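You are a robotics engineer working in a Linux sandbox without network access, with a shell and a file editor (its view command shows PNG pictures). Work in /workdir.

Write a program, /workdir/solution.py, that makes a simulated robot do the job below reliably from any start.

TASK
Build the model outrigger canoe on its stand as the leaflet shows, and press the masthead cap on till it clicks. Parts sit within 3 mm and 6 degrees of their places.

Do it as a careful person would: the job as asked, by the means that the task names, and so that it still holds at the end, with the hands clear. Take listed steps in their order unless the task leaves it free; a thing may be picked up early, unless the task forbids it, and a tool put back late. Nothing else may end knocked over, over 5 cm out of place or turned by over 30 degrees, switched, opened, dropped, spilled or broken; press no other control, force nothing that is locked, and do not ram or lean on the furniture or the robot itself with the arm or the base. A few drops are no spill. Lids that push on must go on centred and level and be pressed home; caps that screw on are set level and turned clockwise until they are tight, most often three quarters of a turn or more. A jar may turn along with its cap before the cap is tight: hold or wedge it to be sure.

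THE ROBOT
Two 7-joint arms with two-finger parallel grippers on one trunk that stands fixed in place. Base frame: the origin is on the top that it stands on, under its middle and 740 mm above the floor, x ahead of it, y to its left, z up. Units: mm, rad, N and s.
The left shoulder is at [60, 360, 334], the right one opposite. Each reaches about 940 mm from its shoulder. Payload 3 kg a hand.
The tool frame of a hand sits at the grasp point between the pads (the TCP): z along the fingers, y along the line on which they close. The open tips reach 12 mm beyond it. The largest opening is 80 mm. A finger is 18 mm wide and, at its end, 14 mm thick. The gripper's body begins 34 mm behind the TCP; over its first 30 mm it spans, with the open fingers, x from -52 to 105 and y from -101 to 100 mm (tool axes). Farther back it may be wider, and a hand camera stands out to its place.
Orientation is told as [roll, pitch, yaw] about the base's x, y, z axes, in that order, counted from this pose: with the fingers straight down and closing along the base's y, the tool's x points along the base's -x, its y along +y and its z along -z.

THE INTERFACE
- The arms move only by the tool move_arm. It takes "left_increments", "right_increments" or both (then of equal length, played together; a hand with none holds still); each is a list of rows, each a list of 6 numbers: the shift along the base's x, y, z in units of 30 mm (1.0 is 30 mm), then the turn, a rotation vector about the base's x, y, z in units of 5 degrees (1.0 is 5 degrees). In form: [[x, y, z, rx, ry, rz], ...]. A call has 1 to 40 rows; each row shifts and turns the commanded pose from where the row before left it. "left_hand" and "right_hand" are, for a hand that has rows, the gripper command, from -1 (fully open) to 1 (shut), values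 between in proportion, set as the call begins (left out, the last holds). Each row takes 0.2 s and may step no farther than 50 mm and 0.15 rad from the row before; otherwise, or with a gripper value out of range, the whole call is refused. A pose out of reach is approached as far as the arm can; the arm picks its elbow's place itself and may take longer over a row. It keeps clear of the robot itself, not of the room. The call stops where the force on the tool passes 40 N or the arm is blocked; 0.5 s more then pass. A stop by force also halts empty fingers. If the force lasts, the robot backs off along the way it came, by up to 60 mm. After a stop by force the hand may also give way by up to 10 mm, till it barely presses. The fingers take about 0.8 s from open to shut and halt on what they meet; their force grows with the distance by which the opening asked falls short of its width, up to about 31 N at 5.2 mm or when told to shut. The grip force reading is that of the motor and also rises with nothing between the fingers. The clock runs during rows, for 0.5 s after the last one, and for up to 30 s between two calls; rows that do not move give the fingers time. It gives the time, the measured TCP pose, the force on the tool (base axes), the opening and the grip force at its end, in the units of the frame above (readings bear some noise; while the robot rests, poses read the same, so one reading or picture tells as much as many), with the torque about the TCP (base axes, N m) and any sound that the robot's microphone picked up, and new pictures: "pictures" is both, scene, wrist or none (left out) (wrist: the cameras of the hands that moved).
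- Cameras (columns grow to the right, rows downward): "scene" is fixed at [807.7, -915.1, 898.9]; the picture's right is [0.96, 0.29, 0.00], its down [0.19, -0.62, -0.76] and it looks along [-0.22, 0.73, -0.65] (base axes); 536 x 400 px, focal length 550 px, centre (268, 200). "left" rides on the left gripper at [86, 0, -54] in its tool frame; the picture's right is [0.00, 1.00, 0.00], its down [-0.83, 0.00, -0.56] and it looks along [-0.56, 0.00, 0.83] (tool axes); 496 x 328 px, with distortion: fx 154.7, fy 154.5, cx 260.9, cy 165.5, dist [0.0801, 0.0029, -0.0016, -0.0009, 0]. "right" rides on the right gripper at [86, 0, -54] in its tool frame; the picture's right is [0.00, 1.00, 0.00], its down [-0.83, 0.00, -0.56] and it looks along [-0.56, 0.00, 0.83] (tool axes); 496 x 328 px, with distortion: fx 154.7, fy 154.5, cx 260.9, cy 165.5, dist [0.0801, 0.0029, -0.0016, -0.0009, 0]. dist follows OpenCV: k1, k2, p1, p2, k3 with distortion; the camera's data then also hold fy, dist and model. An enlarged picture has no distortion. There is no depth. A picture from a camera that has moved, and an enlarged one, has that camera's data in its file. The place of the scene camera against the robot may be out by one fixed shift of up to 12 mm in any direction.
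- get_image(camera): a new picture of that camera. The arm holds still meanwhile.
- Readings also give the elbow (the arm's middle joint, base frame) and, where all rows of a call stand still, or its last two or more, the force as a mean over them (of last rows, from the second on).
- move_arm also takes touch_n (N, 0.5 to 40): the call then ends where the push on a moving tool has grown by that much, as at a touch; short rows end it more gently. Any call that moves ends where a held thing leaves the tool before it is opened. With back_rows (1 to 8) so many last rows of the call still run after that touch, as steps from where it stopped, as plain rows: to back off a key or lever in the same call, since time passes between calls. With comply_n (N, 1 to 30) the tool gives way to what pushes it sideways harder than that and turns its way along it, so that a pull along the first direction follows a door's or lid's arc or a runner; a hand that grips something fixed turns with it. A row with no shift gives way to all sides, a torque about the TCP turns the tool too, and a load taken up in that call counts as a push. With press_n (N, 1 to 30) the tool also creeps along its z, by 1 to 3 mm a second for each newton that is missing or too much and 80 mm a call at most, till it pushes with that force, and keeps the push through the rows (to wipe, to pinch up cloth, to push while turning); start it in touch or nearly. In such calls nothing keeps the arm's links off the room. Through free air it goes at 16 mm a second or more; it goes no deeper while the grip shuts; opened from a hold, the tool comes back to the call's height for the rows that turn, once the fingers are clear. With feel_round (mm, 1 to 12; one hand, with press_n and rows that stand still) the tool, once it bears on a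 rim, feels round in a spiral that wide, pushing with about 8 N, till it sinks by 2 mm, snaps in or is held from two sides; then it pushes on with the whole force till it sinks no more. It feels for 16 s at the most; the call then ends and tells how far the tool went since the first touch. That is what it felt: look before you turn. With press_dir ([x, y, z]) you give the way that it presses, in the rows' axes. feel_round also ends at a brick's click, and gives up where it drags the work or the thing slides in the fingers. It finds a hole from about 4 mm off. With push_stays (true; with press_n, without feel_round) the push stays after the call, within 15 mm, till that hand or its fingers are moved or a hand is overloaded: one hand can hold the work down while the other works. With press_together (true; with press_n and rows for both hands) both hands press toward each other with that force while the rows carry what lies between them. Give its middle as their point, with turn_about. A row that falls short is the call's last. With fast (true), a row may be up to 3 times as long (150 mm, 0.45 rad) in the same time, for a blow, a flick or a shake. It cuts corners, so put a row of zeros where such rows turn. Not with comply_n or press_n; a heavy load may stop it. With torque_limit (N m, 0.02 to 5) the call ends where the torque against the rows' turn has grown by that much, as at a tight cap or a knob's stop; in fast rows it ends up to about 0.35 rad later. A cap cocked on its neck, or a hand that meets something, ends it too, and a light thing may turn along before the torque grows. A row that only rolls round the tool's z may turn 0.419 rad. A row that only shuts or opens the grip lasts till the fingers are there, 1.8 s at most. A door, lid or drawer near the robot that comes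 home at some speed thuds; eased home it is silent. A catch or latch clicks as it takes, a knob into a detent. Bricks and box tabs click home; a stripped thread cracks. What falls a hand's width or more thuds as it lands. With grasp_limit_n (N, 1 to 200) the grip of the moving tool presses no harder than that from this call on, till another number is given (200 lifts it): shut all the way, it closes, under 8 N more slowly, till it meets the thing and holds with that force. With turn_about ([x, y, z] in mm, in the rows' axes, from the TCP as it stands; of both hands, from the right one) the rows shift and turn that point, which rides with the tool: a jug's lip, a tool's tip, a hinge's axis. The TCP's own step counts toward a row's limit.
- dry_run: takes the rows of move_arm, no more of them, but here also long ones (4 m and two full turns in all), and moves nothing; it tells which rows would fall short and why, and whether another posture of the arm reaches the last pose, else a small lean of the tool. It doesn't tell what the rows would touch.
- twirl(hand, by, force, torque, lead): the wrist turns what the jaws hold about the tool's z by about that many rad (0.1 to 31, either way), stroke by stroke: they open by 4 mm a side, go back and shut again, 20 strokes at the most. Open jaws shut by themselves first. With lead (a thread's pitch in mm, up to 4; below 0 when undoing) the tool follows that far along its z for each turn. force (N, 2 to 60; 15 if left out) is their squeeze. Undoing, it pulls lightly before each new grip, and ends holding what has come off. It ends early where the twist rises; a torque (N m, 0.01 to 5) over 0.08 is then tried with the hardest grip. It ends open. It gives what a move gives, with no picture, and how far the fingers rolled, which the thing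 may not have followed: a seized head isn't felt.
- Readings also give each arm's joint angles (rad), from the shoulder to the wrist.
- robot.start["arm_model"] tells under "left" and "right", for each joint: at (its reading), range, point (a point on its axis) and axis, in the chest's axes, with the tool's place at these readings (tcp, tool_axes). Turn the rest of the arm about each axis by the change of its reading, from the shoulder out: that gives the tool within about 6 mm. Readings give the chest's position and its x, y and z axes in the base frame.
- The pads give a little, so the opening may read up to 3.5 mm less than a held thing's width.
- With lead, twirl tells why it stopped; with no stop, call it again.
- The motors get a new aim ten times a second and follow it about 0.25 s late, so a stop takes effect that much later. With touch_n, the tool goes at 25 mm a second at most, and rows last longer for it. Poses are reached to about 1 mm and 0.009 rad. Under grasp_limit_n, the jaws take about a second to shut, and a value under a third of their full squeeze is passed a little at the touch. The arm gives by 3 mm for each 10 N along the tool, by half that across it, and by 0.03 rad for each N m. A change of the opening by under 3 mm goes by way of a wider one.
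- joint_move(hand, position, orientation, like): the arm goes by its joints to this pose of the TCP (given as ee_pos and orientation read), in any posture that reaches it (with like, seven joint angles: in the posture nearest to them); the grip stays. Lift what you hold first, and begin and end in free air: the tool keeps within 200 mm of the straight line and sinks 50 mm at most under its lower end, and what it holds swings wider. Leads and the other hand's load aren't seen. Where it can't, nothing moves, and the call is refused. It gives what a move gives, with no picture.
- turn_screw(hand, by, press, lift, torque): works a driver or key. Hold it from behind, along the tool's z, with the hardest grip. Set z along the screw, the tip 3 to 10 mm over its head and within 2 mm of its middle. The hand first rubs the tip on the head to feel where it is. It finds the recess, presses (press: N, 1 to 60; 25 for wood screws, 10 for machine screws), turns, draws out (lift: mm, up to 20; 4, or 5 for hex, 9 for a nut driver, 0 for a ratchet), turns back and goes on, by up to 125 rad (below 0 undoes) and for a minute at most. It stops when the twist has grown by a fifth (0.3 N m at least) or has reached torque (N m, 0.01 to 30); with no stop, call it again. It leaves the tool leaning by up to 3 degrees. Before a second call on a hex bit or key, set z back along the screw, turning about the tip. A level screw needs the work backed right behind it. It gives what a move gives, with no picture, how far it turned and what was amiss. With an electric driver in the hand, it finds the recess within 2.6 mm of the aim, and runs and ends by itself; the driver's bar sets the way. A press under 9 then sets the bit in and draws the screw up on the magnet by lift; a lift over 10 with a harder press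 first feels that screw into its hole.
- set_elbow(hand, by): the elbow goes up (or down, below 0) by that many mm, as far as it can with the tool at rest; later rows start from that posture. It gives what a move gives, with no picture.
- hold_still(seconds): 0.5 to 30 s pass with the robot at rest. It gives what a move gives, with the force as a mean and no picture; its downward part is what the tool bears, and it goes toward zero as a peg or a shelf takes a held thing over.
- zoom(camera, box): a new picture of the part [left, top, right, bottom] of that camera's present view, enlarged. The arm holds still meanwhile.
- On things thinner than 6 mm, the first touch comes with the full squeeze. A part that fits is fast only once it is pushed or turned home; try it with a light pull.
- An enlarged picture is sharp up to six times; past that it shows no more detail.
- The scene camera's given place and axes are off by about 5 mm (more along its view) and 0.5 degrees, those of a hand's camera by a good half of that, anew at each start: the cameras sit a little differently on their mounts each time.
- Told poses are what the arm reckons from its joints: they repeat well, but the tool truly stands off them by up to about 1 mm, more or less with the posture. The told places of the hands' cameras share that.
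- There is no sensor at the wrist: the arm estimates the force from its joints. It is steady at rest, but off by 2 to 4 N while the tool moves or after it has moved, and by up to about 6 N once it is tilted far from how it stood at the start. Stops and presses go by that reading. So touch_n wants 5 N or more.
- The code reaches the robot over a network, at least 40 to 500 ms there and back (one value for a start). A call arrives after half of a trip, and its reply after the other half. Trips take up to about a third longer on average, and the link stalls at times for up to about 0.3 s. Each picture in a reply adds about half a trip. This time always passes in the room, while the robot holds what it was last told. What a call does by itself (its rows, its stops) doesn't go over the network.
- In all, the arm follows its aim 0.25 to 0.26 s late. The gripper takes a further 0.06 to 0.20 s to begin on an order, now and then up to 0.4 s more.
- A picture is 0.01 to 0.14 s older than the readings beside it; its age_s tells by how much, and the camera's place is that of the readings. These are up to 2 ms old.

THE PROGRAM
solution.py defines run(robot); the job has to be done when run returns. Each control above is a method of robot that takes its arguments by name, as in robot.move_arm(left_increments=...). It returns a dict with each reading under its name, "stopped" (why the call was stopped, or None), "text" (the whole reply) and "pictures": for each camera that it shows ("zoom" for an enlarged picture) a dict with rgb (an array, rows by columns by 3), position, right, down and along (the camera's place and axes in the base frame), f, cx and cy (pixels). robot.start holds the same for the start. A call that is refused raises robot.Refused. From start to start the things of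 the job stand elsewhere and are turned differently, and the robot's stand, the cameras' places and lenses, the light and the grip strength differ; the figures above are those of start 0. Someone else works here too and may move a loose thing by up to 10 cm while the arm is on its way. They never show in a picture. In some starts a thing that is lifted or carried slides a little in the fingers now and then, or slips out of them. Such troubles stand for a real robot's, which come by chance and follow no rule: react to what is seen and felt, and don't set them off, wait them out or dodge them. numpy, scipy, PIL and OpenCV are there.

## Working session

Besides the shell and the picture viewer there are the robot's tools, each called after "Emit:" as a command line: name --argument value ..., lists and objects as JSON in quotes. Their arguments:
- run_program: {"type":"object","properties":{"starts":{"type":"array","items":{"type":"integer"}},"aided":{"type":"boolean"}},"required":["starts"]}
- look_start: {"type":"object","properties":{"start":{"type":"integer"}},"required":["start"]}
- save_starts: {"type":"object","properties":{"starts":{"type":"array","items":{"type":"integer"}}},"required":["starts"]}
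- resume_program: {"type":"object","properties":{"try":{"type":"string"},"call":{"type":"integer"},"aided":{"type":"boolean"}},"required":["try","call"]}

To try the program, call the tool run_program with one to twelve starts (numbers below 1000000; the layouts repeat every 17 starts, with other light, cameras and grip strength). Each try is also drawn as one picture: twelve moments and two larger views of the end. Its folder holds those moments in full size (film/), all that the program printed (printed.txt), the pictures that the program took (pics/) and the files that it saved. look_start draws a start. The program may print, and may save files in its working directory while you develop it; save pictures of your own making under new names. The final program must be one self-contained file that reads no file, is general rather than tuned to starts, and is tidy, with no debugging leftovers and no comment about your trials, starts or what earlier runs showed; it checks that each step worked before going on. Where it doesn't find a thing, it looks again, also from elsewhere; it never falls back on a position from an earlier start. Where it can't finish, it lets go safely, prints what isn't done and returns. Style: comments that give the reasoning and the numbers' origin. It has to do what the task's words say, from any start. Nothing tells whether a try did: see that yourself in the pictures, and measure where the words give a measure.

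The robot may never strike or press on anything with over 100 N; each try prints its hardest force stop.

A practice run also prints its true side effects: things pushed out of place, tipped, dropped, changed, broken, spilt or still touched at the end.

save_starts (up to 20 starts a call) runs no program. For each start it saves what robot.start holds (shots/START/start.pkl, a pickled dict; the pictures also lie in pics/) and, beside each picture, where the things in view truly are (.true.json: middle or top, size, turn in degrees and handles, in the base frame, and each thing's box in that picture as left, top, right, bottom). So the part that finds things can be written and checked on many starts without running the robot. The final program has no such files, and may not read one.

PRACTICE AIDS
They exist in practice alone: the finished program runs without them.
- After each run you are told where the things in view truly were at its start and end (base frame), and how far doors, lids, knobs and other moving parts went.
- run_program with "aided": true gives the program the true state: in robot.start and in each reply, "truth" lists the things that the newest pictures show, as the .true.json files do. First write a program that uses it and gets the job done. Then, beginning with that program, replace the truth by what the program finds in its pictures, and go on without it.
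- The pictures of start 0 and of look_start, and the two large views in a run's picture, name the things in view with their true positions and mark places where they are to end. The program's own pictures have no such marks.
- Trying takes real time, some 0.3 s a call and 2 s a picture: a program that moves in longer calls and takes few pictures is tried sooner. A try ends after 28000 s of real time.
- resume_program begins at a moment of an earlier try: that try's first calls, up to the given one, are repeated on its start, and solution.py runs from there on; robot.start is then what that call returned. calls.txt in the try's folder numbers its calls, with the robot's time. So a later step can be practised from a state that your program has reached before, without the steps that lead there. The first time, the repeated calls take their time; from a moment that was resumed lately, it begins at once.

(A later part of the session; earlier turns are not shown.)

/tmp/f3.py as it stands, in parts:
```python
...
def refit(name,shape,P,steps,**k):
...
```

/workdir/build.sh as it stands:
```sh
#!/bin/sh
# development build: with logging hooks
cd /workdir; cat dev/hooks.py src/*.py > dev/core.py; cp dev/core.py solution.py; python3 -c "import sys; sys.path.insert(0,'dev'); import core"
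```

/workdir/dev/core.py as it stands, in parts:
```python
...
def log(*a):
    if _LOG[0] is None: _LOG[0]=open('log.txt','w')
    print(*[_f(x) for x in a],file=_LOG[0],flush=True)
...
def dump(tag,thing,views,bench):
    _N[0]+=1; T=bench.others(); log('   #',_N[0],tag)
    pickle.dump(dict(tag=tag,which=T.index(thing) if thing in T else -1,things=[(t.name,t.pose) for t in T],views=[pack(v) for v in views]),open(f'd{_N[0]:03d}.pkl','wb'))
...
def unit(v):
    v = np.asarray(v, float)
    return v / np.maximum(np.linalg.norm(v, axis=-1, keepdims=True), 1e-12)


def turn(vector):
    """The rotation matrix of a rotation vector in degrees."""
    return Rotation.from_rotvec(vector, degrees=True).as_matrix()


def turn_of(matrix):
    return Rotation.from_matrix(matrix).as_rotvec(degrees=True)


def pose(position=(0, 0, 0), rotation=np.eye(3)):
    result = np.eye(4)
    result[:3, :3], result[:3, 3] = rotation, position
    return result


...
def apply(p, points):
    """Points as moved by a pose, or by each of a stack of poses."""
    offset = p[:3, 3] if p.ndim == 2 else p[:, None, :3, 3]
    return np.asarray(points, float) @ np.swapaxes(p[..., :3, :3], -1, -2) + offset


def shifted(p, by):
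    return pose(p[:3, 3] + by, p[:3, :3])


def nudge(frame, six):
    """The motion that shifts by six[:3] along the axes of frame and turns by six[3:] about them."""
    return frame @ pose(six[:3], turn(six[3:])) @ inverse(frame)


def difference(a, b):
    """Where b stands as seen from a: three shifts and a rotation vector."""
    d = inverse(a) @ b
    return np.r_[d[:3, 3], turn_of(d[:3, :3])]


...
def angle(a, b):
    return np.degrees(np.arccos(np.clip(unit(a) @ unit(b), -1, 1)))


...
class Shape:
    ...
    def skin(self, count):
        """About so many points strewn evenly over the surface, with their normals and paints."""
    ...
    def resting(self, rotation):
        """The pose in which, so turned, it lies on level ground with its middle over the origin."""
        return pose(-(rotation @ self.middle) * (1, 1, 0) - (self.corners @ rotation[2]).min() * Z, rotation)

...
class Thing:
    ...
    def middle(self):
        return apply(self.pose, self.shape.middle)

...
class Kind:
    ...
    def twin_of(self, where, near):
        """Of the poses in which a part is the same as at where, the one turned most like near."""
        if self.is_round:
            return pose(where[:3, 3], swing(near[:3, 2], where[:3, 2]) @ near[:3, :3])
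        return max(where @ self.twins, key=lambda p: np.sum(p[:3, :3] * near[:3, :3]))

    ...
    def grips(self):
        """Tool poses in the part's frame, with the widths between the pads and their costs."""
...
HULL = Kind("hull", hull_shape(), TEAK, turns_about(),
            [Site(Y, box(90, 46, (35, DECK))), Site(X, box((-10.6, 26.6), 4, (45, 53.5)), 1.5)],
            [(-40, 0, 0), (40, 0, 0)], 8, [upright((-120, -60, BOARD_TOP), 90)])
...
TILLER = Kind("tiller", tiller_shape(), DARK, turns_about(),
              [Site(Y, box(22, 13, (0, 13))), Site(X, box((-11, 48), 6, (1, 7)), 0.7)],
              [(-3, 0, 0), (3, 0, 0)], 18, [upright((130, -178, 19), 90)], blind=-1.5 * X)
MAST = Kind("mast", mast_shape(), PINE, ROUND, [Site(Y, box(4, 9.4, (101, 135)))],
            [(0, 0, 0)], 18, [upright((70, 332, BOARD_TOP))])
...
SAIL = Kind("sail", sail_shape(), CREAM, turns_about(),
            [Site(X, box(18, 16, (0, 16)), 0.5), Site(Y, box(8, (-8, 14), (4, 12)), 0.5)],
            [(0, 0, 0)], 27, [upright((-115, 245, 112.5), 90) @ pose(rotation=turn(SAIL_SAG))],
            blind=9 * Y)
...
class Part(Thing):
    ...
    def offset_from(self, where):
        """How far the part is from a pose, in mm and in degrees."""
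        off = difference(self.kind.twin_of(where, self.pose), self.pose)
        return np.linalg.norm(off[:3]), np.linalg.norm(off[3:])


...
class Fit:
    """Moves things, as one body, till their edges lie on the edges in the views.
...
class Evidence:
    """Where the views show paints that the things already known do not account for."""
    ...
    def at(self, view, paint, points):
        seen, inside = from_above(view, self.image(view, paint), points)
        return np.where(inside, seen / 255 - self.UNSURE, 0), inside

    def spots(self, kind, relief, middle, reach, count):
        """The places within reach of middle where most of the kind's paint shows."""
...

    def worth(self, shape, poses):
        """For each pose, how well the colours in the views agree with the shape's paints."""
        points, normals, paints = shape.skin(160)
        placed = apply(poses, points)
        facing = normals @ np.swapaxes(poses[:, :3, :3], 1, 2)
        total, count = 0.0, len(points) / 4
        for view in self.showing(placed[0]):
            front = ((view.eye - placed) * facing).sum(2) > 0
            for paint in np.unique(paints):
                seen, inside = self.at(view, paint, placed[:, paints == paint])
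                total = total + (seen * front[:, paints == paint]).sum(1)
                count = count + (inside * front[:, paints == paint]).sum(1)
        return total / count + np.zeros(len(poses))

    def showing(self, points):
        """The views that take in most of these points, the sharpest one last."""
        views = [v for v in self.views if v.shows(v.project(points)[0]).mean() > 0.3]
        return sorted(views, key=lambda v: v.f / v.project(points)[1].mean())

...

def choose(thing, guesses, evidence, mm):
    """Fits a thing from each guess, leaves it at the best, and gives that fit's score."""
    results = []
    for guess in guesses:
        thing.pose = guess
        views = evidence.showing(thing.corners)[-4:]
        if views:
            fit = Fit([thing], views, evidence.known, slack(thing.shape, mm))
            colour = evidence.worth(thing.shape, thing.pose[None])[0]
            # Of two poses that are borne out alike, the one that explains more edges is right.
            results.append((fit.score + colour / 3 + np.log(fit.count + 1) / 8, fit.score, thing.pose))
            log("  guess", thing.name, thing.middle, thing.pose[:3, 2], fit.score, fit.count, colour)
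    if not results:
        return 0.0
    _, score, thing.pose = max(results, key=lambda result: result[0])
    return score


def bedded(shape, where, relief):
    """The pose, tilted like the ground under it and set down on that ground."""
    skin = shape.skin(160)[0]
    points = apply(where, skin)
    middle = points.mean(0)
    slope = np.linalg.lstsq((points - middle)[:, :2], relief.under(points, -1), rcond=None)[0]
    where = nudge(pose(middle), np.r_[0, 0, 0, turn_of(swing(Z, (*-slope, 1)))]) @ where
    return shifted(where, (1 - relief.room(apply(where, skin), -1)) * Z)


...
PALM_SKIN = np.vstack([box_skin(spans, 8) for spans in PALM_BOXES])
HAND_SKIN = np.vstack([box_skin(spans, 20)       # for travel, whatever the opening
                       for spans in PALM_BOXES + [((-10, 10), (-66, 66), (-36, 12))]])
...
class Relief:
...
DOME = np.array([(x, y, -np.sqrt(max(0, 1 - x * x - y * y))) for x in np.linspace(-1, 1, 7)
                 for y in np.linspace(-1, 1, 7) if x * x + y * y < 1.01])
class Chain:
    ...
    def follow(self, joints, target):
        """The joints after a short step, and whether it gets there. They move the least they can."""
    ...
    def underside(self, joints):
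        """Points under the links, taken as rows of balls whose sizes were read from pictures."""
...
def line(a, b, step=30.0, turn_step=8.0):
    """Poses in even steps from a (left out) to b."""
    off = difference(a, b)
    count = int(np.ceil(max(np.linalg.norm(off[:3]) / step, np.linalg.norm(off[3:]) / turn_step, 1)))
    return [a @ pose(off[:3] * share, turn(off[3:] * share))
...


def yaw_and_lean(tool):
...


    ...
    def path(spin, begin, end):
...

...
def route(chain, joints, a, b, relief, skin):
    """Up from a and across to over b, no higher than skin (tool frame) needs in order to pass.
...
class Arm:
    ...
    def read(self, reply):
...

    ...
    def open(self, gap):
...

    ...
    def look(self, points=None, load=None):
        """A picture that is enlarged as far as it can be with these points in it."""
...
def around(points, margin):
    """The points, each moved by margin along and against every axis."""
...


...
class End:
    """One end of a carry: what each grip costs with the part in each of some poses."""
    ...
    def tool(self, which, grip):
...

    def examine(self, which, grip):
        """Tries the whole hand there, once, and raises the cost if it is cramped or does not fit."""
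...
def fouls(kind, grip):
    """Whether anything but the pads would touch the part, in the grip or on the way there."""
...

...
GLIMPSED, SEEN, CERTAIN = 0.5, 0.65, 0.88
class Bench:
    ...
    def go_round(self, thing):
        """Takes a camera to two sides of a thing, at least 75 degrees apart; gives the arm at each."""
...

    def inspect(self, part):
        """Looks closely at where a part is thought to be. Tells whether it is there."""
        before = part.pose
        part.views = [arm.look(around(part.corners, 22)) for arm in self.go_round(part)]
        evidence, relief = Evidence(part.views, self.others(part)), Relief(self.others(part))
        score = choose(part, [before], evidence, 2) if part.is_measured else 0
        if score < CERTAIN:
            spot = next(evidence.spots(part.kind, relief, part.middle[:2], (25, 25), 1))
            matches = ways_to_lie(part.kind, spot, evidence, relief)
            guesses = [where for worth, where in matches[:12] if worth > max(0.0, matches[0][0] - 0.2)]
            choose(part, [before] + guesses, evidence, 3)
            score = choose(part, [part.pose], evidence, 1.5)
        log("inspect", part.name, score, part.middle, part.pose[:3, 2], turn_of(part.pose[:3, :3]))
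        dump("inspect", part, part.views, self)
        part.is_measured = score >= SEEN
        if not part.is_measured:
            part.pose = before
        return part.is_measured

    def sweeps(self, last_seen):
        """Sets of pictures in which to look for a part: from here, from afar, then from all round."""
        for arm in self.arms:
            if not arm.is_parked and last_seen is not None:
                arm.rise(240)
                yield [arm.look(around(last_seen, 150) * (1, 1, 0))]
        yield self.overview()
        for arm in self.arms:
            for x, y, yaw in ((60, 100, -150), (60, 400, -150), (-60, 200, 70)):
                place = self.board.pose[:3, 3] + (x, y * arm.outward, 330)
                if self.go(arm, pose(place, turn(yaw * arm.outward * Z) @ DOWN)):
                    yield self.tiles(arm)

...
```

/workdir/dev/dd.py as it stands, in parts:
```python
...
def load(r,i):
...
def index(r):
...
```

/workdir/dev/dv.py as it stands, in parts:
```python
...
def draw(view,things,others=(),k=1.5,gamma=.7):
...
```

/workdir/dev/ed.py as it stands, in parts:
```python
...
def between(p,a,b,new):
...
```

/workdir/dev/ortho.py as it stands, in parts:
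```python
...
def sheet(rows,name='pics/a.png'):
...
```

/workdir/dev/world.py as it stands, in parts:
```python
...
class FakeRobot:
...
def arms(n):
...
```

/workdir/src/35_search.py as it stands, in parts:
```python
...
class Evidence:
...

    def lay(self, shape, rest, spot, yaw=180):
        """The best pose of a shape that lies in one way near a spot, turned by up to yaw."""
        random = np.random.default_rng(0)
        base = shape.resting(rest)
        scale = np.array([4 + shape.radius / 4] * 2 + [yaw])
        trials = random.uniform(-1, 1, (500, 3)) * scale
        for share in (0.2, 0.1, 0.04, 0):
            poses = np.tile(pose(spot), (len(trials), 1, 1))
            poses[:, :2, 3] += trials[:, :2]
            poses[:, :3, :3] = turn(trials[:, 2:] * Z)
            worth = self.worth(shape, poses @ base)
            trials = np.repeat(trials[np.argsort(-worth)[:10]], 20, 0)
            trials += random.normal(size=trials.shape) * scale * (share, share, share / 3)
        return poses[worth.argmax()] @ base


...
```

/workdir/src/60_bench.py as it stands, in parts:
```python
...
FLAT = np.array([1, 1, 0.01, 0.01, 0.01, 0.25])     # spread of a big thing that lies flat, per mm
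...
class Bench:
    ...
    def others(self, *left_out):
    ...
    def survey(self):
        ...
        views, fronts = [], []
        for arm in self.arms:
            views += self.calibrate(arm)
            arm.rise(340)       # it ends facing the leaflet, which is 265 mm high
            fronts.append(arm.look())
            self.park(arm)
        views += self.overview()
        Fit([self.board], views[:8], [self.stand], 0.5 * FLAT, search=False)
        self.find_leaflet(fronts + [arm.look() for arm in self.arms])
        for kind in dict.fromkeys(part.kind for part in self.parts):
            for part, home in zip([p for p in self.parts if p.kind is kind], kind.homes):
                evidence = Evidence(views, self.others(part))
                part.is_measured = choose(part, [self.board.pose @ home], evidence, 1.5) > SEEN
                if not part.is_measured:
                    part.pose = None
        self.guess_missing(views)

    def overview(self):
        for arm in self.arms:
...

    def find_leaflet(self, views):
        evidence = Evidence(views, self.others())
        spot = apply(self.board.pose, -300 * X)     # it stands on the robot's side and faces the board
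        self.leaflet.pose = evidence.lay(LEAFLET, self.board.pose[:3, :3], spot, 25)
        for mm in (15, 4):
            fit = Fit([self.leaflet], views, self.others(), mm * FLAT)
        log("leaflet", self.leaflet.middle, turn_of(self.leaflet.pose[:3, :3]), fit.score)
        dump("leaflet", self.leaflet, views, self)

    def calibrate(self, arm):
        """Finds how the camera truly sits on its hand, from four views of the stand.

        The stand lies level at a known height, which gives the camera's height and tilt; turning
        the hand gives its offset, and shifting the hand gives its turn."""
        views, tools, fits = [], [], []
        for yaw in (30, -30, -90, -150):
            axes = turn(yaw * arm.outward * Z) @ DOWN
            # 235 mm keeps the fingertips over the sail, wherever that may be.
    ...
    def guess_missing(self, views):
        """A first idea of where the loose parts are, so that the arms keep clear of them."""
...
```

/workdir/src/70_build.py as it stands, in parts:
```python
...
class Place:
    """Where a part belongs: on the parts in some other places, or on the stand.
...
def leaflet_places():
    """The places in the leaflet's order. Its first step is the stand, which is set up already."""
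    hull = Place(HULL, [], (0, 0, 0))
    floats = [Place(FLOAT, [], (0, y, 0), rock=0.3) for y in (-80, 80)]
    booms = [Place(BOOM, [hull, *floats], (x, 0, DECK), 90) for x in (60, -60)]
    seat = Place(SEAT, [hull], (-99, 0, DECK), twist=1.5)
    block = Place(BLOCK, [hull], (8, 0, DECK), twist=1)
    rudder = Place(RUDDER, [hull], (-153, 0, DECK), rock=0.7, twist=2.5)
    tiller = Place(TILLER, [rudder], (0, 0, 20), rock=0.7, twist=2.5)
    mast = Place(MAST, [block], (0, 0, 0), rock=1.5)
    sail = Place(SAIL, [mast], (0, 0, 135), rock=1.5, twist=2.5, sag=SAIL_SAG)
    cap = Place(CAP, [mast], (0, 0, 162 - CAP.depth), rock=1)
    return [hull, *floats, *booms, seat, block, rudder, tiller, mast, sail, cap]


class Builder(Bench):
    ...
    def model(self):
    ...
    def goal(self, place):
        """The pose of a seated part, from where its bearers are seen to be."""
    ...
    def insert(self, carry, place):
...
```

View /workdir/pics/a.png

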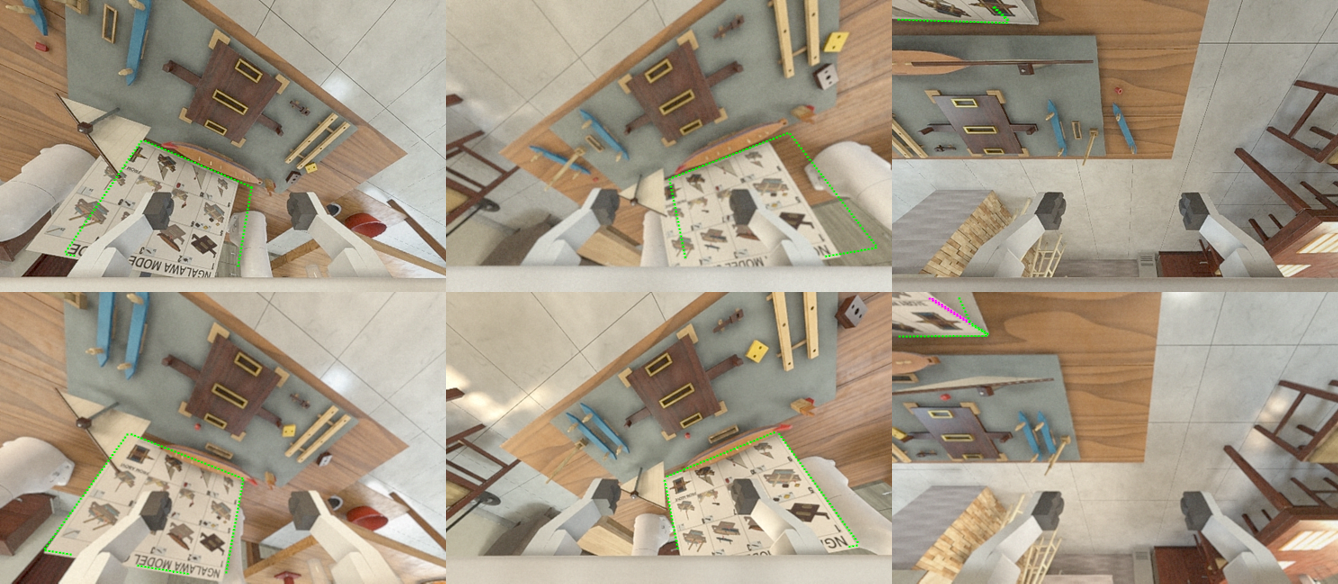

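```bash
cd /workdir && python3 - <<'E'
import sys; sys.path.insert(0,'dev'); from ed import *
sub('35_search.py','''    def lay(self, shape, rest, spot, yaw=180):
        """The best pose of a shape that lies in one way near a spot, turned by up to yaw."""''','''    def lay(self, shape, rest, spot):
        """The best pose of a shape that lies in one way near a spot."""''',"* 2 + [yaw])","* 2 + [180])")
between('60_bench.py',"    def find_leaflet(self","    def calibrate",'''    def find_leaflet(self, views):
        """It stands just behind the board, on the robot's side, and faces it."""
        found = []
        for x, y in itertools.product((-190, -220), range(-90, 91, 30)):
            self.leaflet.pose = self.board.pose @ pose((x, y, 0))
            for mm in (12, 4):
                fit = Fit([self.leaflet], views, self.others(), mm * FLAT)
            found.append((fit.score, self.leaflet.pose))
        score, self.leaflet.pose = max(found, key=lambda match: match[0])
        log("leaflet", self.leaflet.middle, turn_of(self.leaflet.pose[:3, :3]), sorted(f[0] for f in found))
        dump("leaflet", self.leaflet, views, self)

''')
sub('60_bench.py',"""        self.find_leaflet(fronts + [arm.look() for arm in self.arms])
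""","","""        self.guess_missing(views)

    def overview""","""        self.find_leaflet(fronts + [arm.look() for arm in self.arms])
        self.guess_missing(views)

    def overview""")
sub('70_build.py',"rock=0.7, twist=2.5)\n    tiller = Place(TILLER, [rudder], (0, 0, 20), rock=0.7, twist=2.5)","rock=1.5, twist=2.5, sag=(0, -2, 0))\n    tiller = Place(TILLER, [rudder], (0, 0, 20), rock=1, twist=2.5, sag=(0, 3, 0))",
"rock=1.5)\n    sail","rock=1.5, sag=(-1, -1.3, 0))\n    sail")
E
./build.sh; cat >> dev/refit.py <<'E'
def bench_of(r,i,built=0):
    t,T,V,_=load(r,i); n=int(r.split('start')[1])%17; b=Builder(FakeRobot(n)); b.arms=arms(n); b.board,b.stand,b.leaflet=T[:3]; b.parts=T[3:]
    for pl in b.places[:built]: pl.part=min([q for q in b.parts if q.kind is pl.kind and q not in b.model()],key=lambda q:q.offset_from(b.goal(pl)))
    return b,t,V
E
cat > /tmp/g1.py <<'E'
exec(open('/workdir/dev/refit.py').read())
core.dump=lambda *a:None
for r in (0,10,21,23,24,30):
    b,t,V=bench_of(f'018_start{r}',2); V=load(f'018_start{r}',1)[2]; t0=time.time(); b.parts=[p for p in b.parts if p.kind in (SAIL,HULL)]; b.find_leaflet(V)
print(time.time()-t0)
b,t,V=bench_of('018_start21',2); print(t.name,[(p.name,p.middle) for p in b.parts if np.linalg.norm(p.middle-t.middle)<250])
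for a in b.arms:
    rel=Relief(b.others(t)); e=End(a,HULL,t.pose[None],rel); k=np.flatnonzero(np.isfinite(e.costs[0])); [e.examine(0,g) for g in k]; k2=[g for g in k if np.isfinite(e.costs[0,g]) and not fouls(HULL,g)]
    print(len(k),len(k2),np.unique(HULL.grips[1][k2]),sorted({(round(yaw_and_lean(e.tool(0,g))[0]),round(yaw_and_lean(e.tool(0,g))[1][1])) for g in k2}))
E
python3 /tmp/g1.py; grep -E "^(plan|in the way|inspect)" runs/017_start21/log.txt | head -3 | cut -c1-170
```

```text
leaflet (161.6 39.2 132.5) (-0.00 -0.04 -1.56) [0.64 0.67 0.74 0.74 0.74 0.91 0.91 0.91 0.91 0.91 0.91 0.91 0.92 0.92]
leaflet (251.4 -71.9 132.5) (0.02 -0.02 6.24) [0.61 0.64 0.65 0.65 0.78 0.82 0.83 0.83 0.83 0.83 0.83 0.83 0.83 0.83]
leaflet (200.9 -89.4 132.5) (-0.01 -0.02 0.07) [0.60 0.60 0.68 0.68 0.85 0.86 0.86 0.86 0.86 0.86 0.87 0.87 0.87 0.88]
leaflet (249.6 -85.1 132.5) (0.00 -0.03 2.63) [0.63 0.64 0.64 0.64 0.64 0.68 0.68 0.81 0.84 0.85 0.85 0.85 0.85 0.85]
leaflet (212.2 -45.2 132.5) (0.00 -0.02 -2.71) [0.64 0.66 0.67 0.71 0.71 0.71 0.71 0.91 0.91 0.91 0.91 0.91 0.91 0.91]
leaflet (252.2 -16.7 132.5) (-0.01 -0.03 4.43) [0.63 0.63 0.66 0.66 0.71 0.83 0.83 0.83 0.84 0.84 0.84 0.84 0.84 0.84]
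4.303812265396118
hull [('hull', array([ 350.95, -124.78,   48.67])), ('rudder', array([ 376.31, -364.49,   50.53])), ('cap', array([434.69, -55.39,  21.  ]))]
1085 0 [] []
1085 0 [] []
plan right hull cost 0.05 grip (11.2 0.00 38.5) 46.00 62.00 62.00 [96.36 (0.00 0.00 0.00)] [96.36 (0.00 0.00 0.00)] high 76.50 tries 1 1
plan right mast block cost 0.33 grip (3.00 0.00 9.50) 32.00 48.00 48.00 [115.54 (0.00 -0.00 0.00)] [115.54 (0.00 -0.00 0.00)] high 65.00 tries 1 1
plan right seat cost 0.44 grip (0.00 -9.00 14.0) 32.00 48.00 48.00 [32.41 (0.00 0.00 0.00)] [32.41 (0.00 0.00 0.00)] high 52.00 tries 1 20
```

```bash
cd /workdir && grep -E "^(plan|in the way|inspect|leads hull|  guess hull|TROU|stock hull)" runs/018_start21/log.txt | head -24 | cut -c1-170; grep -E "^(plan.*hull|inspect hull)" runs/017_start21/log.txt | cut -c1-170; python3 dev/dd.py 018_start21 2 all
```

```text
  guess hull (385.6 -146.7 42.0) (0.00 0.00 1.00) 0.25 785 -0.05
leads hull [[0.24 (340.8 -55.9 42.0)] [0.02 (647.4 -23.7 44.0)] [0.23 (350.1 -201.7 42.0)] [0.01 (570.6 -97.8 48.7)]]
  guess hull (340.8 -57.3 42.7) (-0.02 -0.00 1.00) 0.43 508 0.23
  guess hull (351.6 -129.6 43.7) (0.73 0.05 -0.69) 0.52 408 0.32
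  guess hull (355.4 -137.2 38.3) (0.54 0.01 -0.84) 0.42 280 0.40
  guess hull (357.7 -124.8 39.8) (0.15 0.01 -0.99) 0.55 342 0.39
  guess hull (351.5 -125.0 47.4) (-0.04 0.01 -1.00) 0.69 325 0.38
  guess hull (356.4 -121.6 35.8) (-0.95 -0.10 0.28) 0.30 713 0.36
  guess hull (363.3 -121.1 32.2) (-0.86 -0.10 0.51) 0.31 674 0.25
  guess hull (348.3 -124.9 41.8) (-0.01 0.02 1.00) 0.66 459 0.31
  guess hull (349.4 -123.2 40.5) (-0.13 0.01 0.99) 0.65 436 0.32
  guess hull (352.4 -131.6 45.9) (-0.39 -0.00 -0.92) 0.54 420 0.36
  guess hull (351.6 -125.5 47.9) (0.14 -0.01 -0.99) 0.58 315 0.32
  guess hull (363.7 -132.2 32.4) (-0.84 -0.03 0.54) 0.43 633 0.29
  guess hull (363.3 -132.0 33.2) (-0.86 -0.02 0.51) 0.40 633 0.27
  guess hull (350.9 -124.8 48.7) (-0.03 0.01 -1.00) 0.67 333 0.38
inspect hull 0.67 (350.9 -124.8 48.7) (-0.03 0.01 -1.00) (-121.9 -129.8 1.09)
TROUBLE the hand has no room to grip the hull
  guess hull (350.6 -123.8 49.9) (-0.04 0.00 -1.00) 0.67 449 0.40
  guess hull (349.9 -124.0 51.4) (-0.03 0.00 -1.00) 0.65 476 0.40
  guess hull (351.7 -139.7 42.7) (0.69 0.04 -0.72) 0.45 497 0.34
  guess hull (351.7 -129.2 48.6) (-0.06 0.00 -1.00) 0.71 409 0.38
  guess hull (349.6 -136.6 47.4) (0.60 -0.02 -0.80) 0.49 369 0.33
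  guess hull (361.9 -144.3 34.5) (-0.83 -0.04 0.56) 0.34 745 0.33
plan right hull cost 0.05 grip (11.2 0.00 38.5) 46.00 62.00 62.00 [96.36 (0.00 0.00 0.00)] [96.36 (0.00 0.00 0.00)] high 76.50 tries 1 1
inspect hull 0.66 (342.9 -130.2 43.6) (-0.09 0.00 -1.00) (-121.3 -127.9 4.98)
inspect hull 0.86 (349.9 -146.6 41.8) (-0.01 -0.00 1.00) (0.46 -0.16 -87.2)
plan right hull cost 2.58 grip (8.00 -1.85 60.3) 37.20 53.20 53.20 [-177.18 (-0.19 -22.1 -0.00)] [-0.12 (-0.00 -22.5 0.00)] high 104.31 tries 5 15
inspect hull 0.89 (560.1 -86.4 53.8) (0.00 0.00 1.00) (0.10 0.22 89.8)
```

View /workdir/pics/a.png

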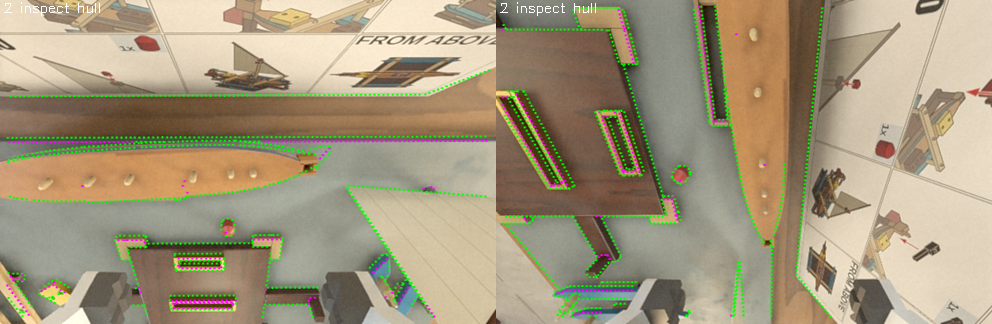

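```bash
cd /workdir && cp dev/core.py /tmp/core_old.py && python3 - <<'E'
import sys; sys.path.insert(0,'dev'); from ed import *
between('35_search.py',"    def worth(self, shape, poses):","    def showing",'''    def worth(self, shape, poses):
        """For each pose, how much of the right colours the shape covers in the views, less the wrong."""
        points, normals, paints = shape.skin(160)
        placed = apply(poses, points)
        facing = normals @ np.swapaxes(poses[:, :3, :3], 1, 2)
        total, count = np.zeros(len(poses)), len(points) / 2
        for view in self.showing(placed[0]):
            area = (unit(view.eye - placed) * facing).sum(2).clip(0)
            for paint in np.unique(paints):
                seen, inside = self.at(view, paint, placed[:, paints == paint])
                total += (seen * area[:, paints == paint]).sum(1)
                count += inside.sum(1).mean()
        return 4 * total / count    # on average a body shows a quarter of its surface

''')
between('35_search.py',"    def lay(self, shape","def choose",'''    def climb(self, shape, poses, spread):
        """Goes from the best of some poses to ever better ones. Gives the best with its worth."""
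        random = np.random.default_rng(0)
        for share in (1, 0.6, 0.35, 0.2, 0.1):
            best = poses[np.argsort(-self.worth(shape, poses))[:8]]
            poses = np.vstack([best, strewn(shape, best, random.normal(size=(160, 6)) * spread * share)])
        worth = self.worth(shape, poses)
        return worth.max(), poses[worth.argmax()]


def strewn(shape, poses, steps):
    """For each step, one of the poses, shifted and turned about the shape's middle (base axes)."""
    poses = np.resize(poses, (len(steps), 4, 4))
    middles = poses[:, :3, 3] + poses[:, :3, :3] @ shape.middle + steps[:, :3]
    poses[:, :3, :3] = turn(steps[:, 3:]) @ poses[:, :3, :3]
    poses[:, :3, 3] = middles - poses[:, :3, :3] @ shape.middle
    return poses


def ways_to_lie(kind, spot, evidence, may_lean=False):
    """Likely poses of a part near a spot, each with the worth of its colours, the best first."""
    shape, reach, matches = kind.shape, 4 + kind.shape.radius / 4, []
    anyhow = np.random.default_rng(0).uniform(-1, 1, (500, 6)) * (reach, reach, 0, 0, 0, 180)
    spread = (reach / 3, reach / 3, 8 * may_lean, 12 * may_lean, 12 * may_lean, 12)
    for rest in kind.rests:
        _, laid = evidence.climb(shape, strewn(shape, pose(spot) @ shape.resting(rest), anyhow), spread)
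        # Colour alone hardly tells one end from another.
        for turned in strewn(shape, laid, np.outer((0, 90, 180, 270), np.r_[0, 0, 0, Z])):
            matches.append(evidence.climb(shape, turned[None], spread))
    found = []
    for worth, where in sorted(matches, key=lambda match: -match[0]):
        if all(np.abs(difference(kind.twin_of(other, where), where)).max() > 6 for _, other in found):
            found.append((worth, where))
    return found


def slack(shape, mm):
    """The spread of a pose by which a shape's outline is about mm off: most along its length."""
    half = np.ptp(shape.corners, axis=0) / 2
    return mm * np.r_[np.maximum(1, half / 60), np.minimum(np.degrees((half @ half - half ** 2) ** -0.5), 4)]


''')
between('35_search.py',"def bedded(",None,"")
between('60_bench.py',"    def inspect(self, part):","    def sweeps",'''    def make_out(self, part):
        """Fits a part to its close views: as it was last seen, else lying flat, else leaning on things."""
        evidence, relief = Evidence(part.views, self.others(part)), Relief(self.others(part))
        spot = next(evidence.spots(part.kind, relief, part.middle[:2], (25, 25), 1))
        score = choose(part, [part.pose], evidence, 2)
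        for may_lean in (False, True):
            if score < CERTAIN:
                matches = ways_to_lie(part.kind, spot, evidence, may_lean)[:10]
                guesses = [where for worth, where in matches if worth > max(0.0, matches[0][0] - 0.2)]
                choose(part, [part.pose] + guesses, evidence, 3)
                score = choose(part, [part.pose], evidence, 1.5)
        return score

    def inspect(self, part):
        """Looks closely at where a part is thought to be. Tells whether it is there."""
        before = part.pose
        for _ in range(2):
            aimed_at = part.middle
            part.views = [arm.look(around(part.corners, 22)) for arm in self.go_round(part)]
            score = self.make_out(part) if part.views else 0
            log("inspect", part.name, score, part.middle, part.pose[:3, 2], turn_of(part.pose[:3, :3]))
            dump("inspect", part, part.views, self)
            # If it lies well off the aim, the pictures may have cut some of it off.
            if not GLIMPSED < score < CERTAIN or np.linalg.norm(part.middle - aimed_at) < 15:
                break
        part.is_measured = score >= SEEN
        if not part.is_measured:
            part.pose = before
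        return part.is_measured

''')
E
./build.sh; cat > /tmp/m1.py <<'E'
exec(open('/workdir/dev/refit.py').read())
core.log=lambda *a:None
rng=np.random.default_rng(1); S={}
def test(r,i):
    b,t,V=bench_of(r,i); t.views=V; ev=Evidence(V,b.others(t)); s0=choose(t,[t.pose],ev,1.5); ref=t.pose
    t.pose=nudge(pose(t.middle),np.r_[rng.normal(size=2)*9,0,0,0,rng.uniform(30,150)])@ref; t0=time.time()
    s=b.make_out(t); mm,dg=t.offset_from(ref); ok=mm<2 and dg<5
    S.setdefault(t.name,[]).append((ok,time.time()-t0))
    if not ok: print(r,i,t.name,f'ref {s0:.2f} tilt {angle(ref[:3,2],Z):.0f} z {apply(ref,t.shape.middle)[2]:.0f} got {s:.2f} off {mm:.1f} {dg:.0f}',t.middle,flush=True)
if __name__=='__main__':
  for r in sys.argv[1:]:
    seen=collections.Counter()
    for i,tag,n in index(r):
        if tag=='inspect' and n not in('sail','mast','rudder'):
            seen[n]+=1
            if seen[n]<=(3 if n in('float','hull') else 2): test(r,i)
  print({k:(len(v),*np.mean(v,0).round(2).tolist()) for k,v in S.items()})
E
(timeout 570 python3 /tmp/m1.py 018_start21 017_start20 017_start31 016_start2 > /tmp/o1 2>&1 &  timeout 570 python3 /tmp/m1.py 017_start24 017_start25 017_start30 018_start0 > /tmp/o2 2>&1; wait); cat /tmp/o1 /tmp/o2
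```

```text
018_start21 2 hull ref 0.69 tilt 179 z 50 got 0.79 off 69.1 179 [ 349.13 -146.25   42.29]
018_start21 3 hull ref 0.68 tilt 178 z 50 got 0.82 off 69.6 180 [ 349.65 -146.07   41.64]
018_start21 4 hull ref 0.65 tilt 178 z 50 got 0.80 off 68.4 177 [ 349.69 -146.21   41.78]
017_start20 56 mast block ref 0.96 tilt 1 z 77 got 0.49 off 1.1 61 [610.32  18.38  76.67]
017_start20 72 tiller ref 0.92 tilt 2 z 93 got 0.74 off 7.8 79 [ 612.58 -124.92   92.57]
017_start31 64 mast block ref 0.92 tilt 180 z 77 got 0.40 off 0.2 63 [ 609.63 -132.64   76.85]
{'hull': (8, 0.62, 6.13), 'float': (6, 1.0, 1.37), 'boom': (4, 1.0, 1.78), 'seat': (4, 1.0, 1.5), 'mast block': (4, 0.5, 3.44), 'tiller': (4, 0.75, 3.39), 'cap': (4, 1.0, 1.51)}
017_start24 63 mast block ref 0.95 tilt 179 z 76 got 0.26 off 14.2 39 [558.31  33.03  75.41]
017_start30 59 mast block ref 0.96 tilt 0 z 77 got 0.39 off 1.3 57 [609.21  18.78  75.44]
018_start0 20 mast block ref 0.96 tilt 180 z 76 got 0.47 off 0.7 58 [509.9   17.11  76.39]
018_start0 43 tiller ref 0.96 tilt 2 z 94 got 0.77 off 12.3 179 [ 510.53 -125.96   91.41]
{'cap': (6, 1.0, 1.17), 'hull': (8, 1.0, 5.49), 'float': (9, 1.0, 1.62), 'boom': (6, 1.0, 1.84), 'seat': (6, 1.0, 1.05), 'mast block': (6, 0.5, 2.48), 'tiller': (6, 0.83, 2.68)}
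```

```bash
cd /workdir && awk '/===== cap/{f=1} f' runs/018_start24/log.txt | grep -E "^(plan|PECK|down|felt|TROUBLE|seated|model|gripped)" | head -n 44 | cut -c1-140 | grep -v "^model 0.[89]"
```

```text
plan left cap cost 1.02 grip (6.39 0.00 17.0) 15.00 31.00 31.00 [-179.98 (-0.23 -6.84 0.00)] [-164.96 (-1.99 -4.88 0.00)] high 259.29 tries 
gripped 14.10 15.00 (-0.54 0.33 0.77 -0.14 -0.20 -0.01) (0.00 0.00 0.20)
model 0.00 0 (0.00 0.00 0.00 0.00 0.00 0.00)
seated mast 0.49 732 (-0.10 0.01 0.16 -2.97 0.13 -0.24)
PECK cap 0 0 (0.30 0.01 1.56) (-0.38 0.47 -6.15) (-0.10 -0.20 0.20) (555.3 11.5 229.5)
model 0.00 0 (0.00 0.00 0.00 0.00 0.00 0.00)
seated mast 0.50 736 (0.03 0.18 0.13 -4.94 0.10 -0.17)
PECK cap 1.10 0 (1.38 0.21 2.10) (1.48 0.32 -6.99) (0.90 -0.30 -0.10) (541.2 11.9 228.6)
model 0.00 0 (0.00 0.00 0.00 0.00 0.00 0.00)
seated mast 0.44 756 (-0.07 0.05 0.10 -0.92 -0.14 -0.21)
PECK cap 1.10 90 (0.09 0.58 1.93) (0.37 1.12 -6.49) (-0.10 0.20 -1.10) (541.2 11.9 228.6)
model 0.00 0 (0.00 0.00 0.00 0.00 0.00 0.00)
seated mast 0.42 782 (-0.05 -0.03 0.05 -0.80 -0.08 -0.16)
PECK cap 1.10 180 (-0.70 -0.16 1.55) (-0.46 0.95 -5.78) (0.80 -0.10 -0.60) (541.2 11.9 228.6)
model 0.00 0 (0.00 0.00 0.00 0.00 0.00 0.00)
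seated mast 0.41 788 (-0.02 -0.04 0.07 -0.93 -0.15 -0.04)
PECK cap 1.10 270 (-0.44 -0.66 2.04) (-0.61 -0.64 -6.81) (0.00 -0.20 -2.10) (541.2 11.9 228.6)
model 0.00 0 (0.00 0.00 0.00 0.00 0.00 0.00)
seated mast 0.40 776 (-0.03 -0.01 0.06 -0.91 -0.08 -0.07)
PECK cap 2.10 0 (1.81 0.32 1.94) (2.18 0.29 -0.82) (-0.10 0.50 1.40) (541.2 11.9 228.6)
model 0.00 0 (0.00 0.00 0.00 0.00 0.00 0.00)
seated mast 0.43 749 (-0.03 0.04 0.08 -1.39 -0.06 -0.15)
PECK cap 2.10 90 (0.08 2.07 1.68) (0.74 2.27 -0.12) (1.10 1.00 0.70) (541.2 11.9 228.6)
model 0.00 0 (0.00 0.00 0.00 0.00 0.00 0.00)
seated mast 0.42 758 (0.00 0.00 0.08 -1.58 -0.11 -0.11)
PECK cap 2.10 180 (-1.40 0.36 1.93) (-1.63 0.09 -6.60) (1.80 0.00 -0.40) (541.2 11.9 228.6)
model 0.00 0 (0.00 0.00 0.00 0.00 0.00 0.00)
seated mast 0.41 785 (0.06 0.06 0.11 -1.19 -0.16 -0.12)
PECK cap 2.10 270 (0.20 -2.58 2.09) (0.80 -2.09 -0.43) (-0.30 -0.30 1.90) (541.2 11.9 228.6)
model 0.00 0 (0.00 0.00 0.00 0.00 0.00 0.00)
seated mast 0.42 719 (0.01 0.09 0.13 -1.71 -0.02 -0.15)
down (0.44 -0.52 -0.07) (-0.40 -0.30 4.40)
model 0.00 0 (0.00 0.00 0.00 0.00 0.00 0.00)
seated mast 0.43 775 (0.01 0.06 0.05 -2.59 -1.11 -0.15)
down (0.87 0.71 -2.44) (2.00 1.30 -0.20)
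model 0.78 129 (-0.38 0.21 0.01 0.00 0.00 0.09)
seated mast 0.38 625 (0.01 0.17 -0.04 -2.28 -1.19 -0.22)
down (0.93 0.19 -2.23) (2.80 2.20 -0.90)
model 0.67 418 (0.10 -0.43 0.08 -0.00 0.01 -0.21)
seated mast 0.21 334 (-0.05 -0.20 -0.00 3.14 -0.80 -0.21)
down (0.71 0.37 -2.81) (3.70 2.80 -1.50)
TROUBLE the cap does not go into its place
TROUBLE there is no way to carry the cap
TROUBLE the hand has no room to grip the cap
```

```bash
cd /workdir && ids=$(awk '/===== cap/{f=1} f' runs/018_start24/log.txt | grep mate | head -2 | awk '{print $2}'); python3 dev/dd.py 018_start24 $ids all; awk '/===== sail/{f=1} /===== cap/{f=0} f' runs/018_start24/log.txt | grep -E "^(down|felt|TROUBLE|seated|sits|inspect)" | tail -n 12 | cut -c1-140
```

```text
seated mast 0.93 219 (0.03 -0.00 -0.04 0.10 0.12 -0.00)
seated mast 0.95 217 (0.04 -0.03 0.01 0.03 -0.04 -0.00)
seated mast 0.95 225 (0.06 -0.03 -0.01 0.14 -0.12 -0.00)
seated mast 0.97 219 (0.05 0.02 0.04 -0.15 0.08 0.00)
seated mast 0.97 223 (0.06 -0.03 0.03 0.01 0.04 0.00)
seated mast 0.93 218 (0.06 -0.01 -0.05 -0.01 0.04 -0.00)
seated mast 0.97 216 (0.06 -0.01 -0.02 -0.00 -0.06 0.00)
down (0.94 -0.35 -0.38) (-1.00 -0.80 3.10)
inspect sail 0.98 (553.1 12.1 203.4) (-0.09 -0.12 0.99) (1.27 -9.48 90.8)
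seated mast 0.87 49 (0.06 -0.02 -0.01 0.23 0.69 -0.00)
sits sail 0.92 1.76 (0.45 0.77 -0.24 -3.17 -4.25 1.11)
seated sail 0.98 471 (0.33 0.63 -0.01 -0.93 -0.99 1.09)
```

View /workdir/pics/a.png

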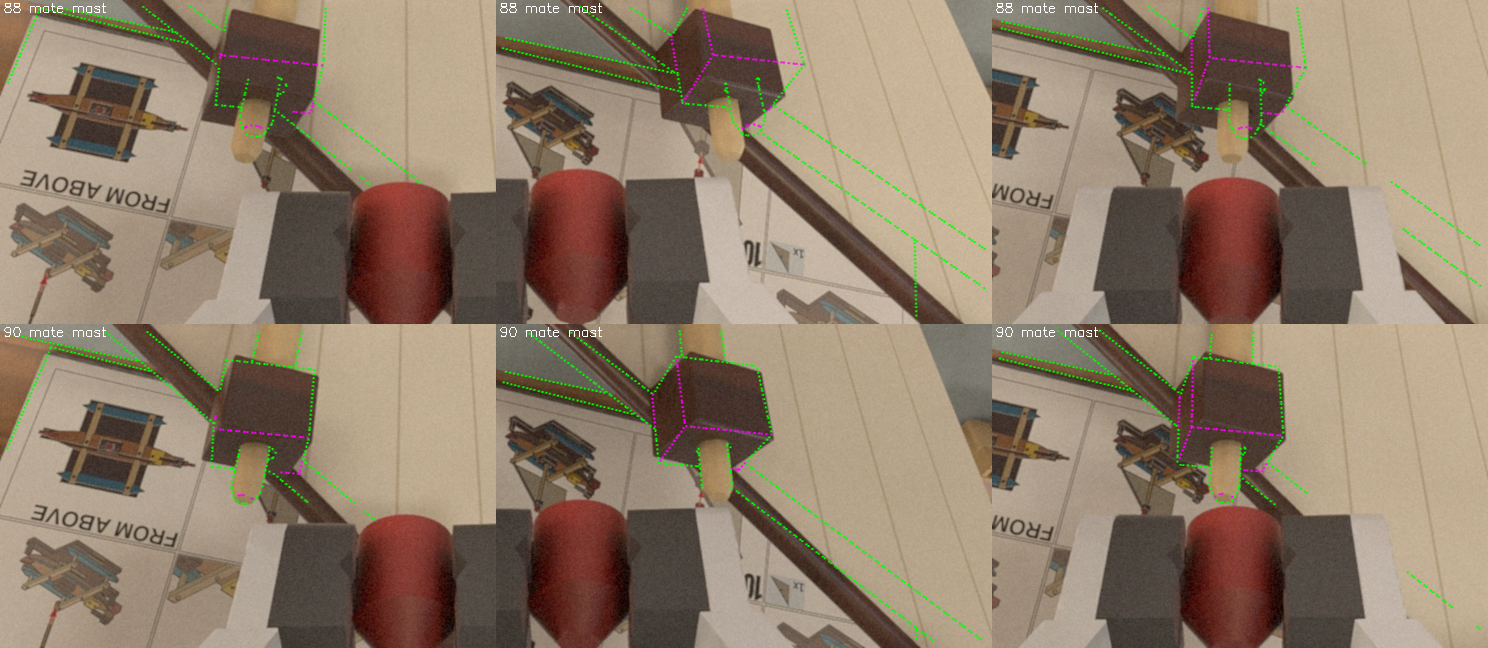

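```bash
cd /workdir; awk '/===== cap/{f=1} f' runs/018_start24/log.txt | grep -vE "guess|#" | head -n 14 | cut -c1-190
```

```text
===== cap 1244.30 cpu 41 rss 367
inspect cap 0.97 (683.7 -47.4 7.49) (-0.01 -0.00 1.00) (0.78 -0.24 -106.8)
plan left cap cost 1.02 grip (6.39 0.00 17.0) 15.00 31.00 31.00 [-179.98 (-0.23 -6.84 0.00)] [-164.96 (-1.99 -4.88 0.00)] high 259.29 tries 3 30
ready 0.96 109 (0.64 -0.28 1.20 -0.19 -0.42 -0.31)
  eased (-0.63 -0.43 0.30) (0.10 0.21 0.04) (-0.39 -0.57 -0.97)
gripped 14.10 15.00 (-0.54 0.33 0.77 -0.14 -0.20 -0.01) (0.00 0.00 0.20)
in hand 1 0.92 62 (0.86 -0.08 -0.84 0.02 0.25 0.02) 14.10
in hand 1 0.87 63 (0.37 0.00 -0.24 -0.01 -0.39 0.00) 14.10
model 0.00 0 (0.00 0.00 0.00 0.00 0.00 0.00)
seated mast 0.49 732 (-0.10 0.01 0.16 -2.97 0.13 -0.24)
in hand 1 0.87 64 (0.10 -0.04 -0.06 0.01 -0.29 0.01) 14.10
  eased (0.32 -0.06 -0.43) (0.35 0.06 -0.14) (-0.88 -1.04 -0.11)
PECK cap 0 0 (0.30 0.01 1.56) (-0.38 0.47 -6.15) (-0.10 -0.20 0.20) (555.3 11.5 229.5)
model 0.00 0 (0.00 0.00 0.00 0.00 0.00 0.00)
```

```bash
cd /workdir && ls runs/018_start24/film; python3 dev/dd.py 018_start24 | tr ' ' '\n' | sed -n 82,88p | tr '\n' ' '; cat > /tmp/g1.py <<'E'
exec(open('/workdir/dev/refit.py').read())
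ims=[]
for i in (83,84,85,86,87):
    t,T,V,tag=load('018_start24',i)
    for v in V:
        tool=v.hands[0].pose; print(i,tag,tool[:3,3],yaw_and_lean(tool))
        if i>83: ims.append(draw(v,T,T,.9))
sheet([ims[:3],ims[3:]],'/workdir/pics/a.png')
E
python3 /tmp/g1.py
```

```text
00_0s.png
01_47s.png
02_96s.png
03_165s.png
04_265s.png
05_418s.png
06_573s.png
07_749s.png
08_922s.png
09_1137s.png
10_1399s.png
11_1721s.png
74:mate:mast 75:mate:mast 76:mate:mast 77:hand:sail 78:mate:mast 79:hand:sail 80:mate:mast 83 inspect [550.7  12.7 339.1] (np.float64(179.9090341506684), array([ 0.11, -0.29,  0.  ]))
83 inspect [550.6   8.8 339.3] (np.float64(-90.0116696150523), array([-0.11,  0.  ,  0.  ]))
84 inspect [683.  -74.6  88.5] (np.float64(-90.0116696150523), array([-0.11,  0.  ,  0.  ]))
84 inspect [658.  -45.3  88.4] (np.float64(-179.9660434505916), array([0., 0., 0.]))
85 ready [693.7 -47.4  46.1] (np.float64(-179.99315151889633), array([-0.29, -6.59,  0.  ]))
86 hand [689.5 -48.   39.6] (np.float64(-179.97666076989537), array([-0.  , -6.99,  0.  ]))
87 hand [560.1  13.6 260.8] (np.float64(-164.77376200494913), array([-2.17, -5.56, -0.  ]))
```

View /workdir/pics/a.png

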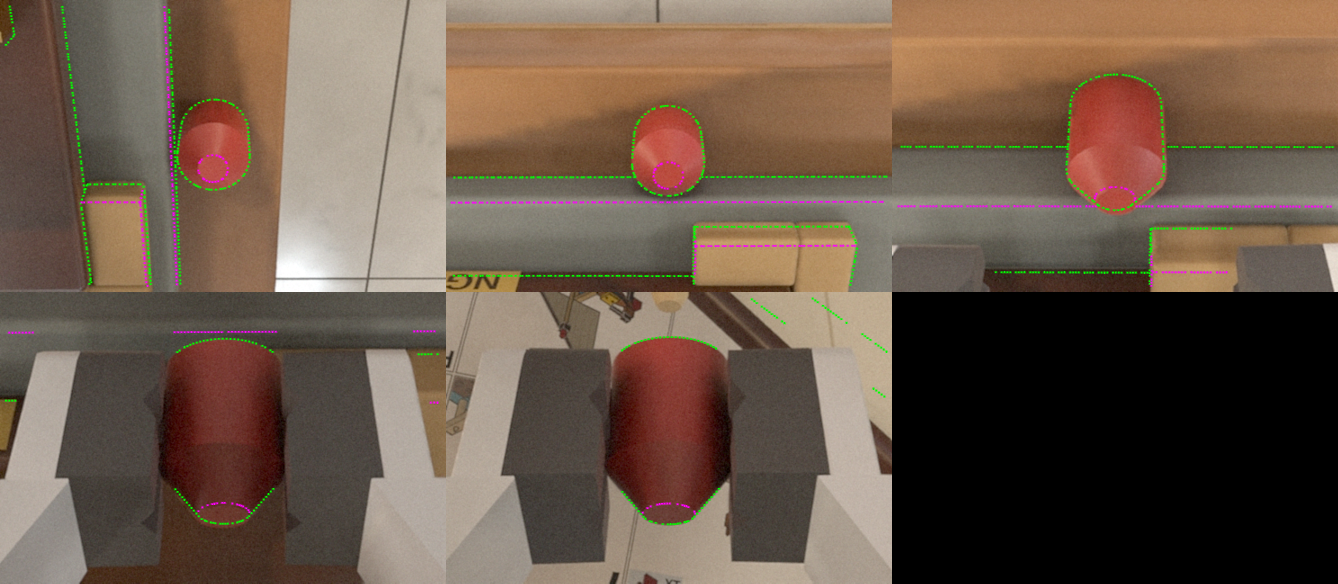

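```bash
cd /workdir && cat > /tmp/g2.py <<'E'
exec(open('/workdir/dev/refit.py').read())
from scipy.spatial import cKDTree
b,t,V=bench_of('018_start24',84); a=b.arms[0]
S=np.vstack([apply(p.pose,np.vstack([p.shape.skin(4000)[0],p.shape.corners])) for p in b.parts if p.kind in(SAIL,MAST)]); K=cKDTree(S)
tools=[v.hands[0].pose for i in (83,84,85,86,87) for v in load('018_start24',i)[2]]
tools.insert(5,shifted(tools[5],-24*Z)); rel=Relief(b.others(t)); j=a.joints; cur=a.aim
for k,T in enumerate(tools):
    if k in (5,6): path=line(cur,T,8)
    else:
        up,ac,_=route(a.chain,j,cur,T,rel,HAND_SKIN); path=up+ac+line(ac[-1],T,20)
    R=[]
    for p in path:
        j,ok=a.chain.follow(j,p); h=apply(p,PALM_SKIN); u=a.chain.underside(j); dh,ih=K.query(h); du,iu=K.query(u)
        R.append((dh.min(),du.min(),PALM_SKIN[dh.argmin()],S[ih[dh.argmin()]],du.argmin()//len(DOME),S[iu[du.argmin()]],p[:3,3]))
    r=min(R,key=lambda r:r[0]); q=min(R,key=lambda r:r[1])
    print(k,'hand %.0f'%r[0],r[2].round(),r[3].round(),r[6].round(),'link %.0f'%q[1],q[4],q[5].round(),q[6].round(),j); cur=T
E
python3 /tmp/g2.py
```

```text
0 hand 95 [-11. 103. -34.] [ 539. -102.  279.] [551.  13. 339.] link 185 16 [539. -99. 278.] [551.  13. 339.] [ 0.66  0.16 -0.05  1.85  0.01  1.14 -2.54]
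1 hand 95 [-19. 103. -34.] [ 539. -102.  279.] [551.  12. 339.] link 183 16 [539. -99. 278.] [551.   9. 339.] [ 0.75  0.16 -0.14  1.84  0.03  1.14 -0.97]
2 hand 27 [   4. -103.  -34.] [553. -72. 121.] [683. -75.  89.] link 30 11 [544. -50. 247.] [683. -75.  89.] [ 0.68  0.98 -0.11  1.19  0.12  0.98 -1.01]
3 hand 20 [ -45. -102. -108.] [564.   4. 202.] [675. -66.  92.] link 19 11 [557.  11. 230.] [658. -45.  88.] [ 0.47  0.85  0.16  1.44 -0.16  0.86 -2.46]
4 hand 49 [ -45.  -47. -108.] [564.   4. 202.] [658. -45.  93.] link 23 11 [557.  11. 230.] [658. -45.  93.] [ 0.46  1.12  0.17  1.04 -0.11  1.1  -2.54]
5 hand 91 [-52. -17. -45.] [565.  16.  69.] [690. -48.  16.] link 11 10 [562.  10. 219.] [690. -48.  16.] [ 0.46  1.17  0.17  1.02 -0.11  1.06 -2.55]
6 hand 90 [-52.  17. -45.] [554. -73. 102.] [690. -48.  40.] link 12 10 [562.  20. 220.] [690. -48.  24.] [ 0.45  1.12  0.18  1.06 -0.11  1.08 -2.54]
7 hand 36 [-19. 103. -34.] [ 542. -100.  276.] [560.  14. 261.] link 41 10 [557.  13. 230.] [690. -48.  66.] [ 0.41  0.3   0.2   1.84 -0.01  1.09 -2.27]
```

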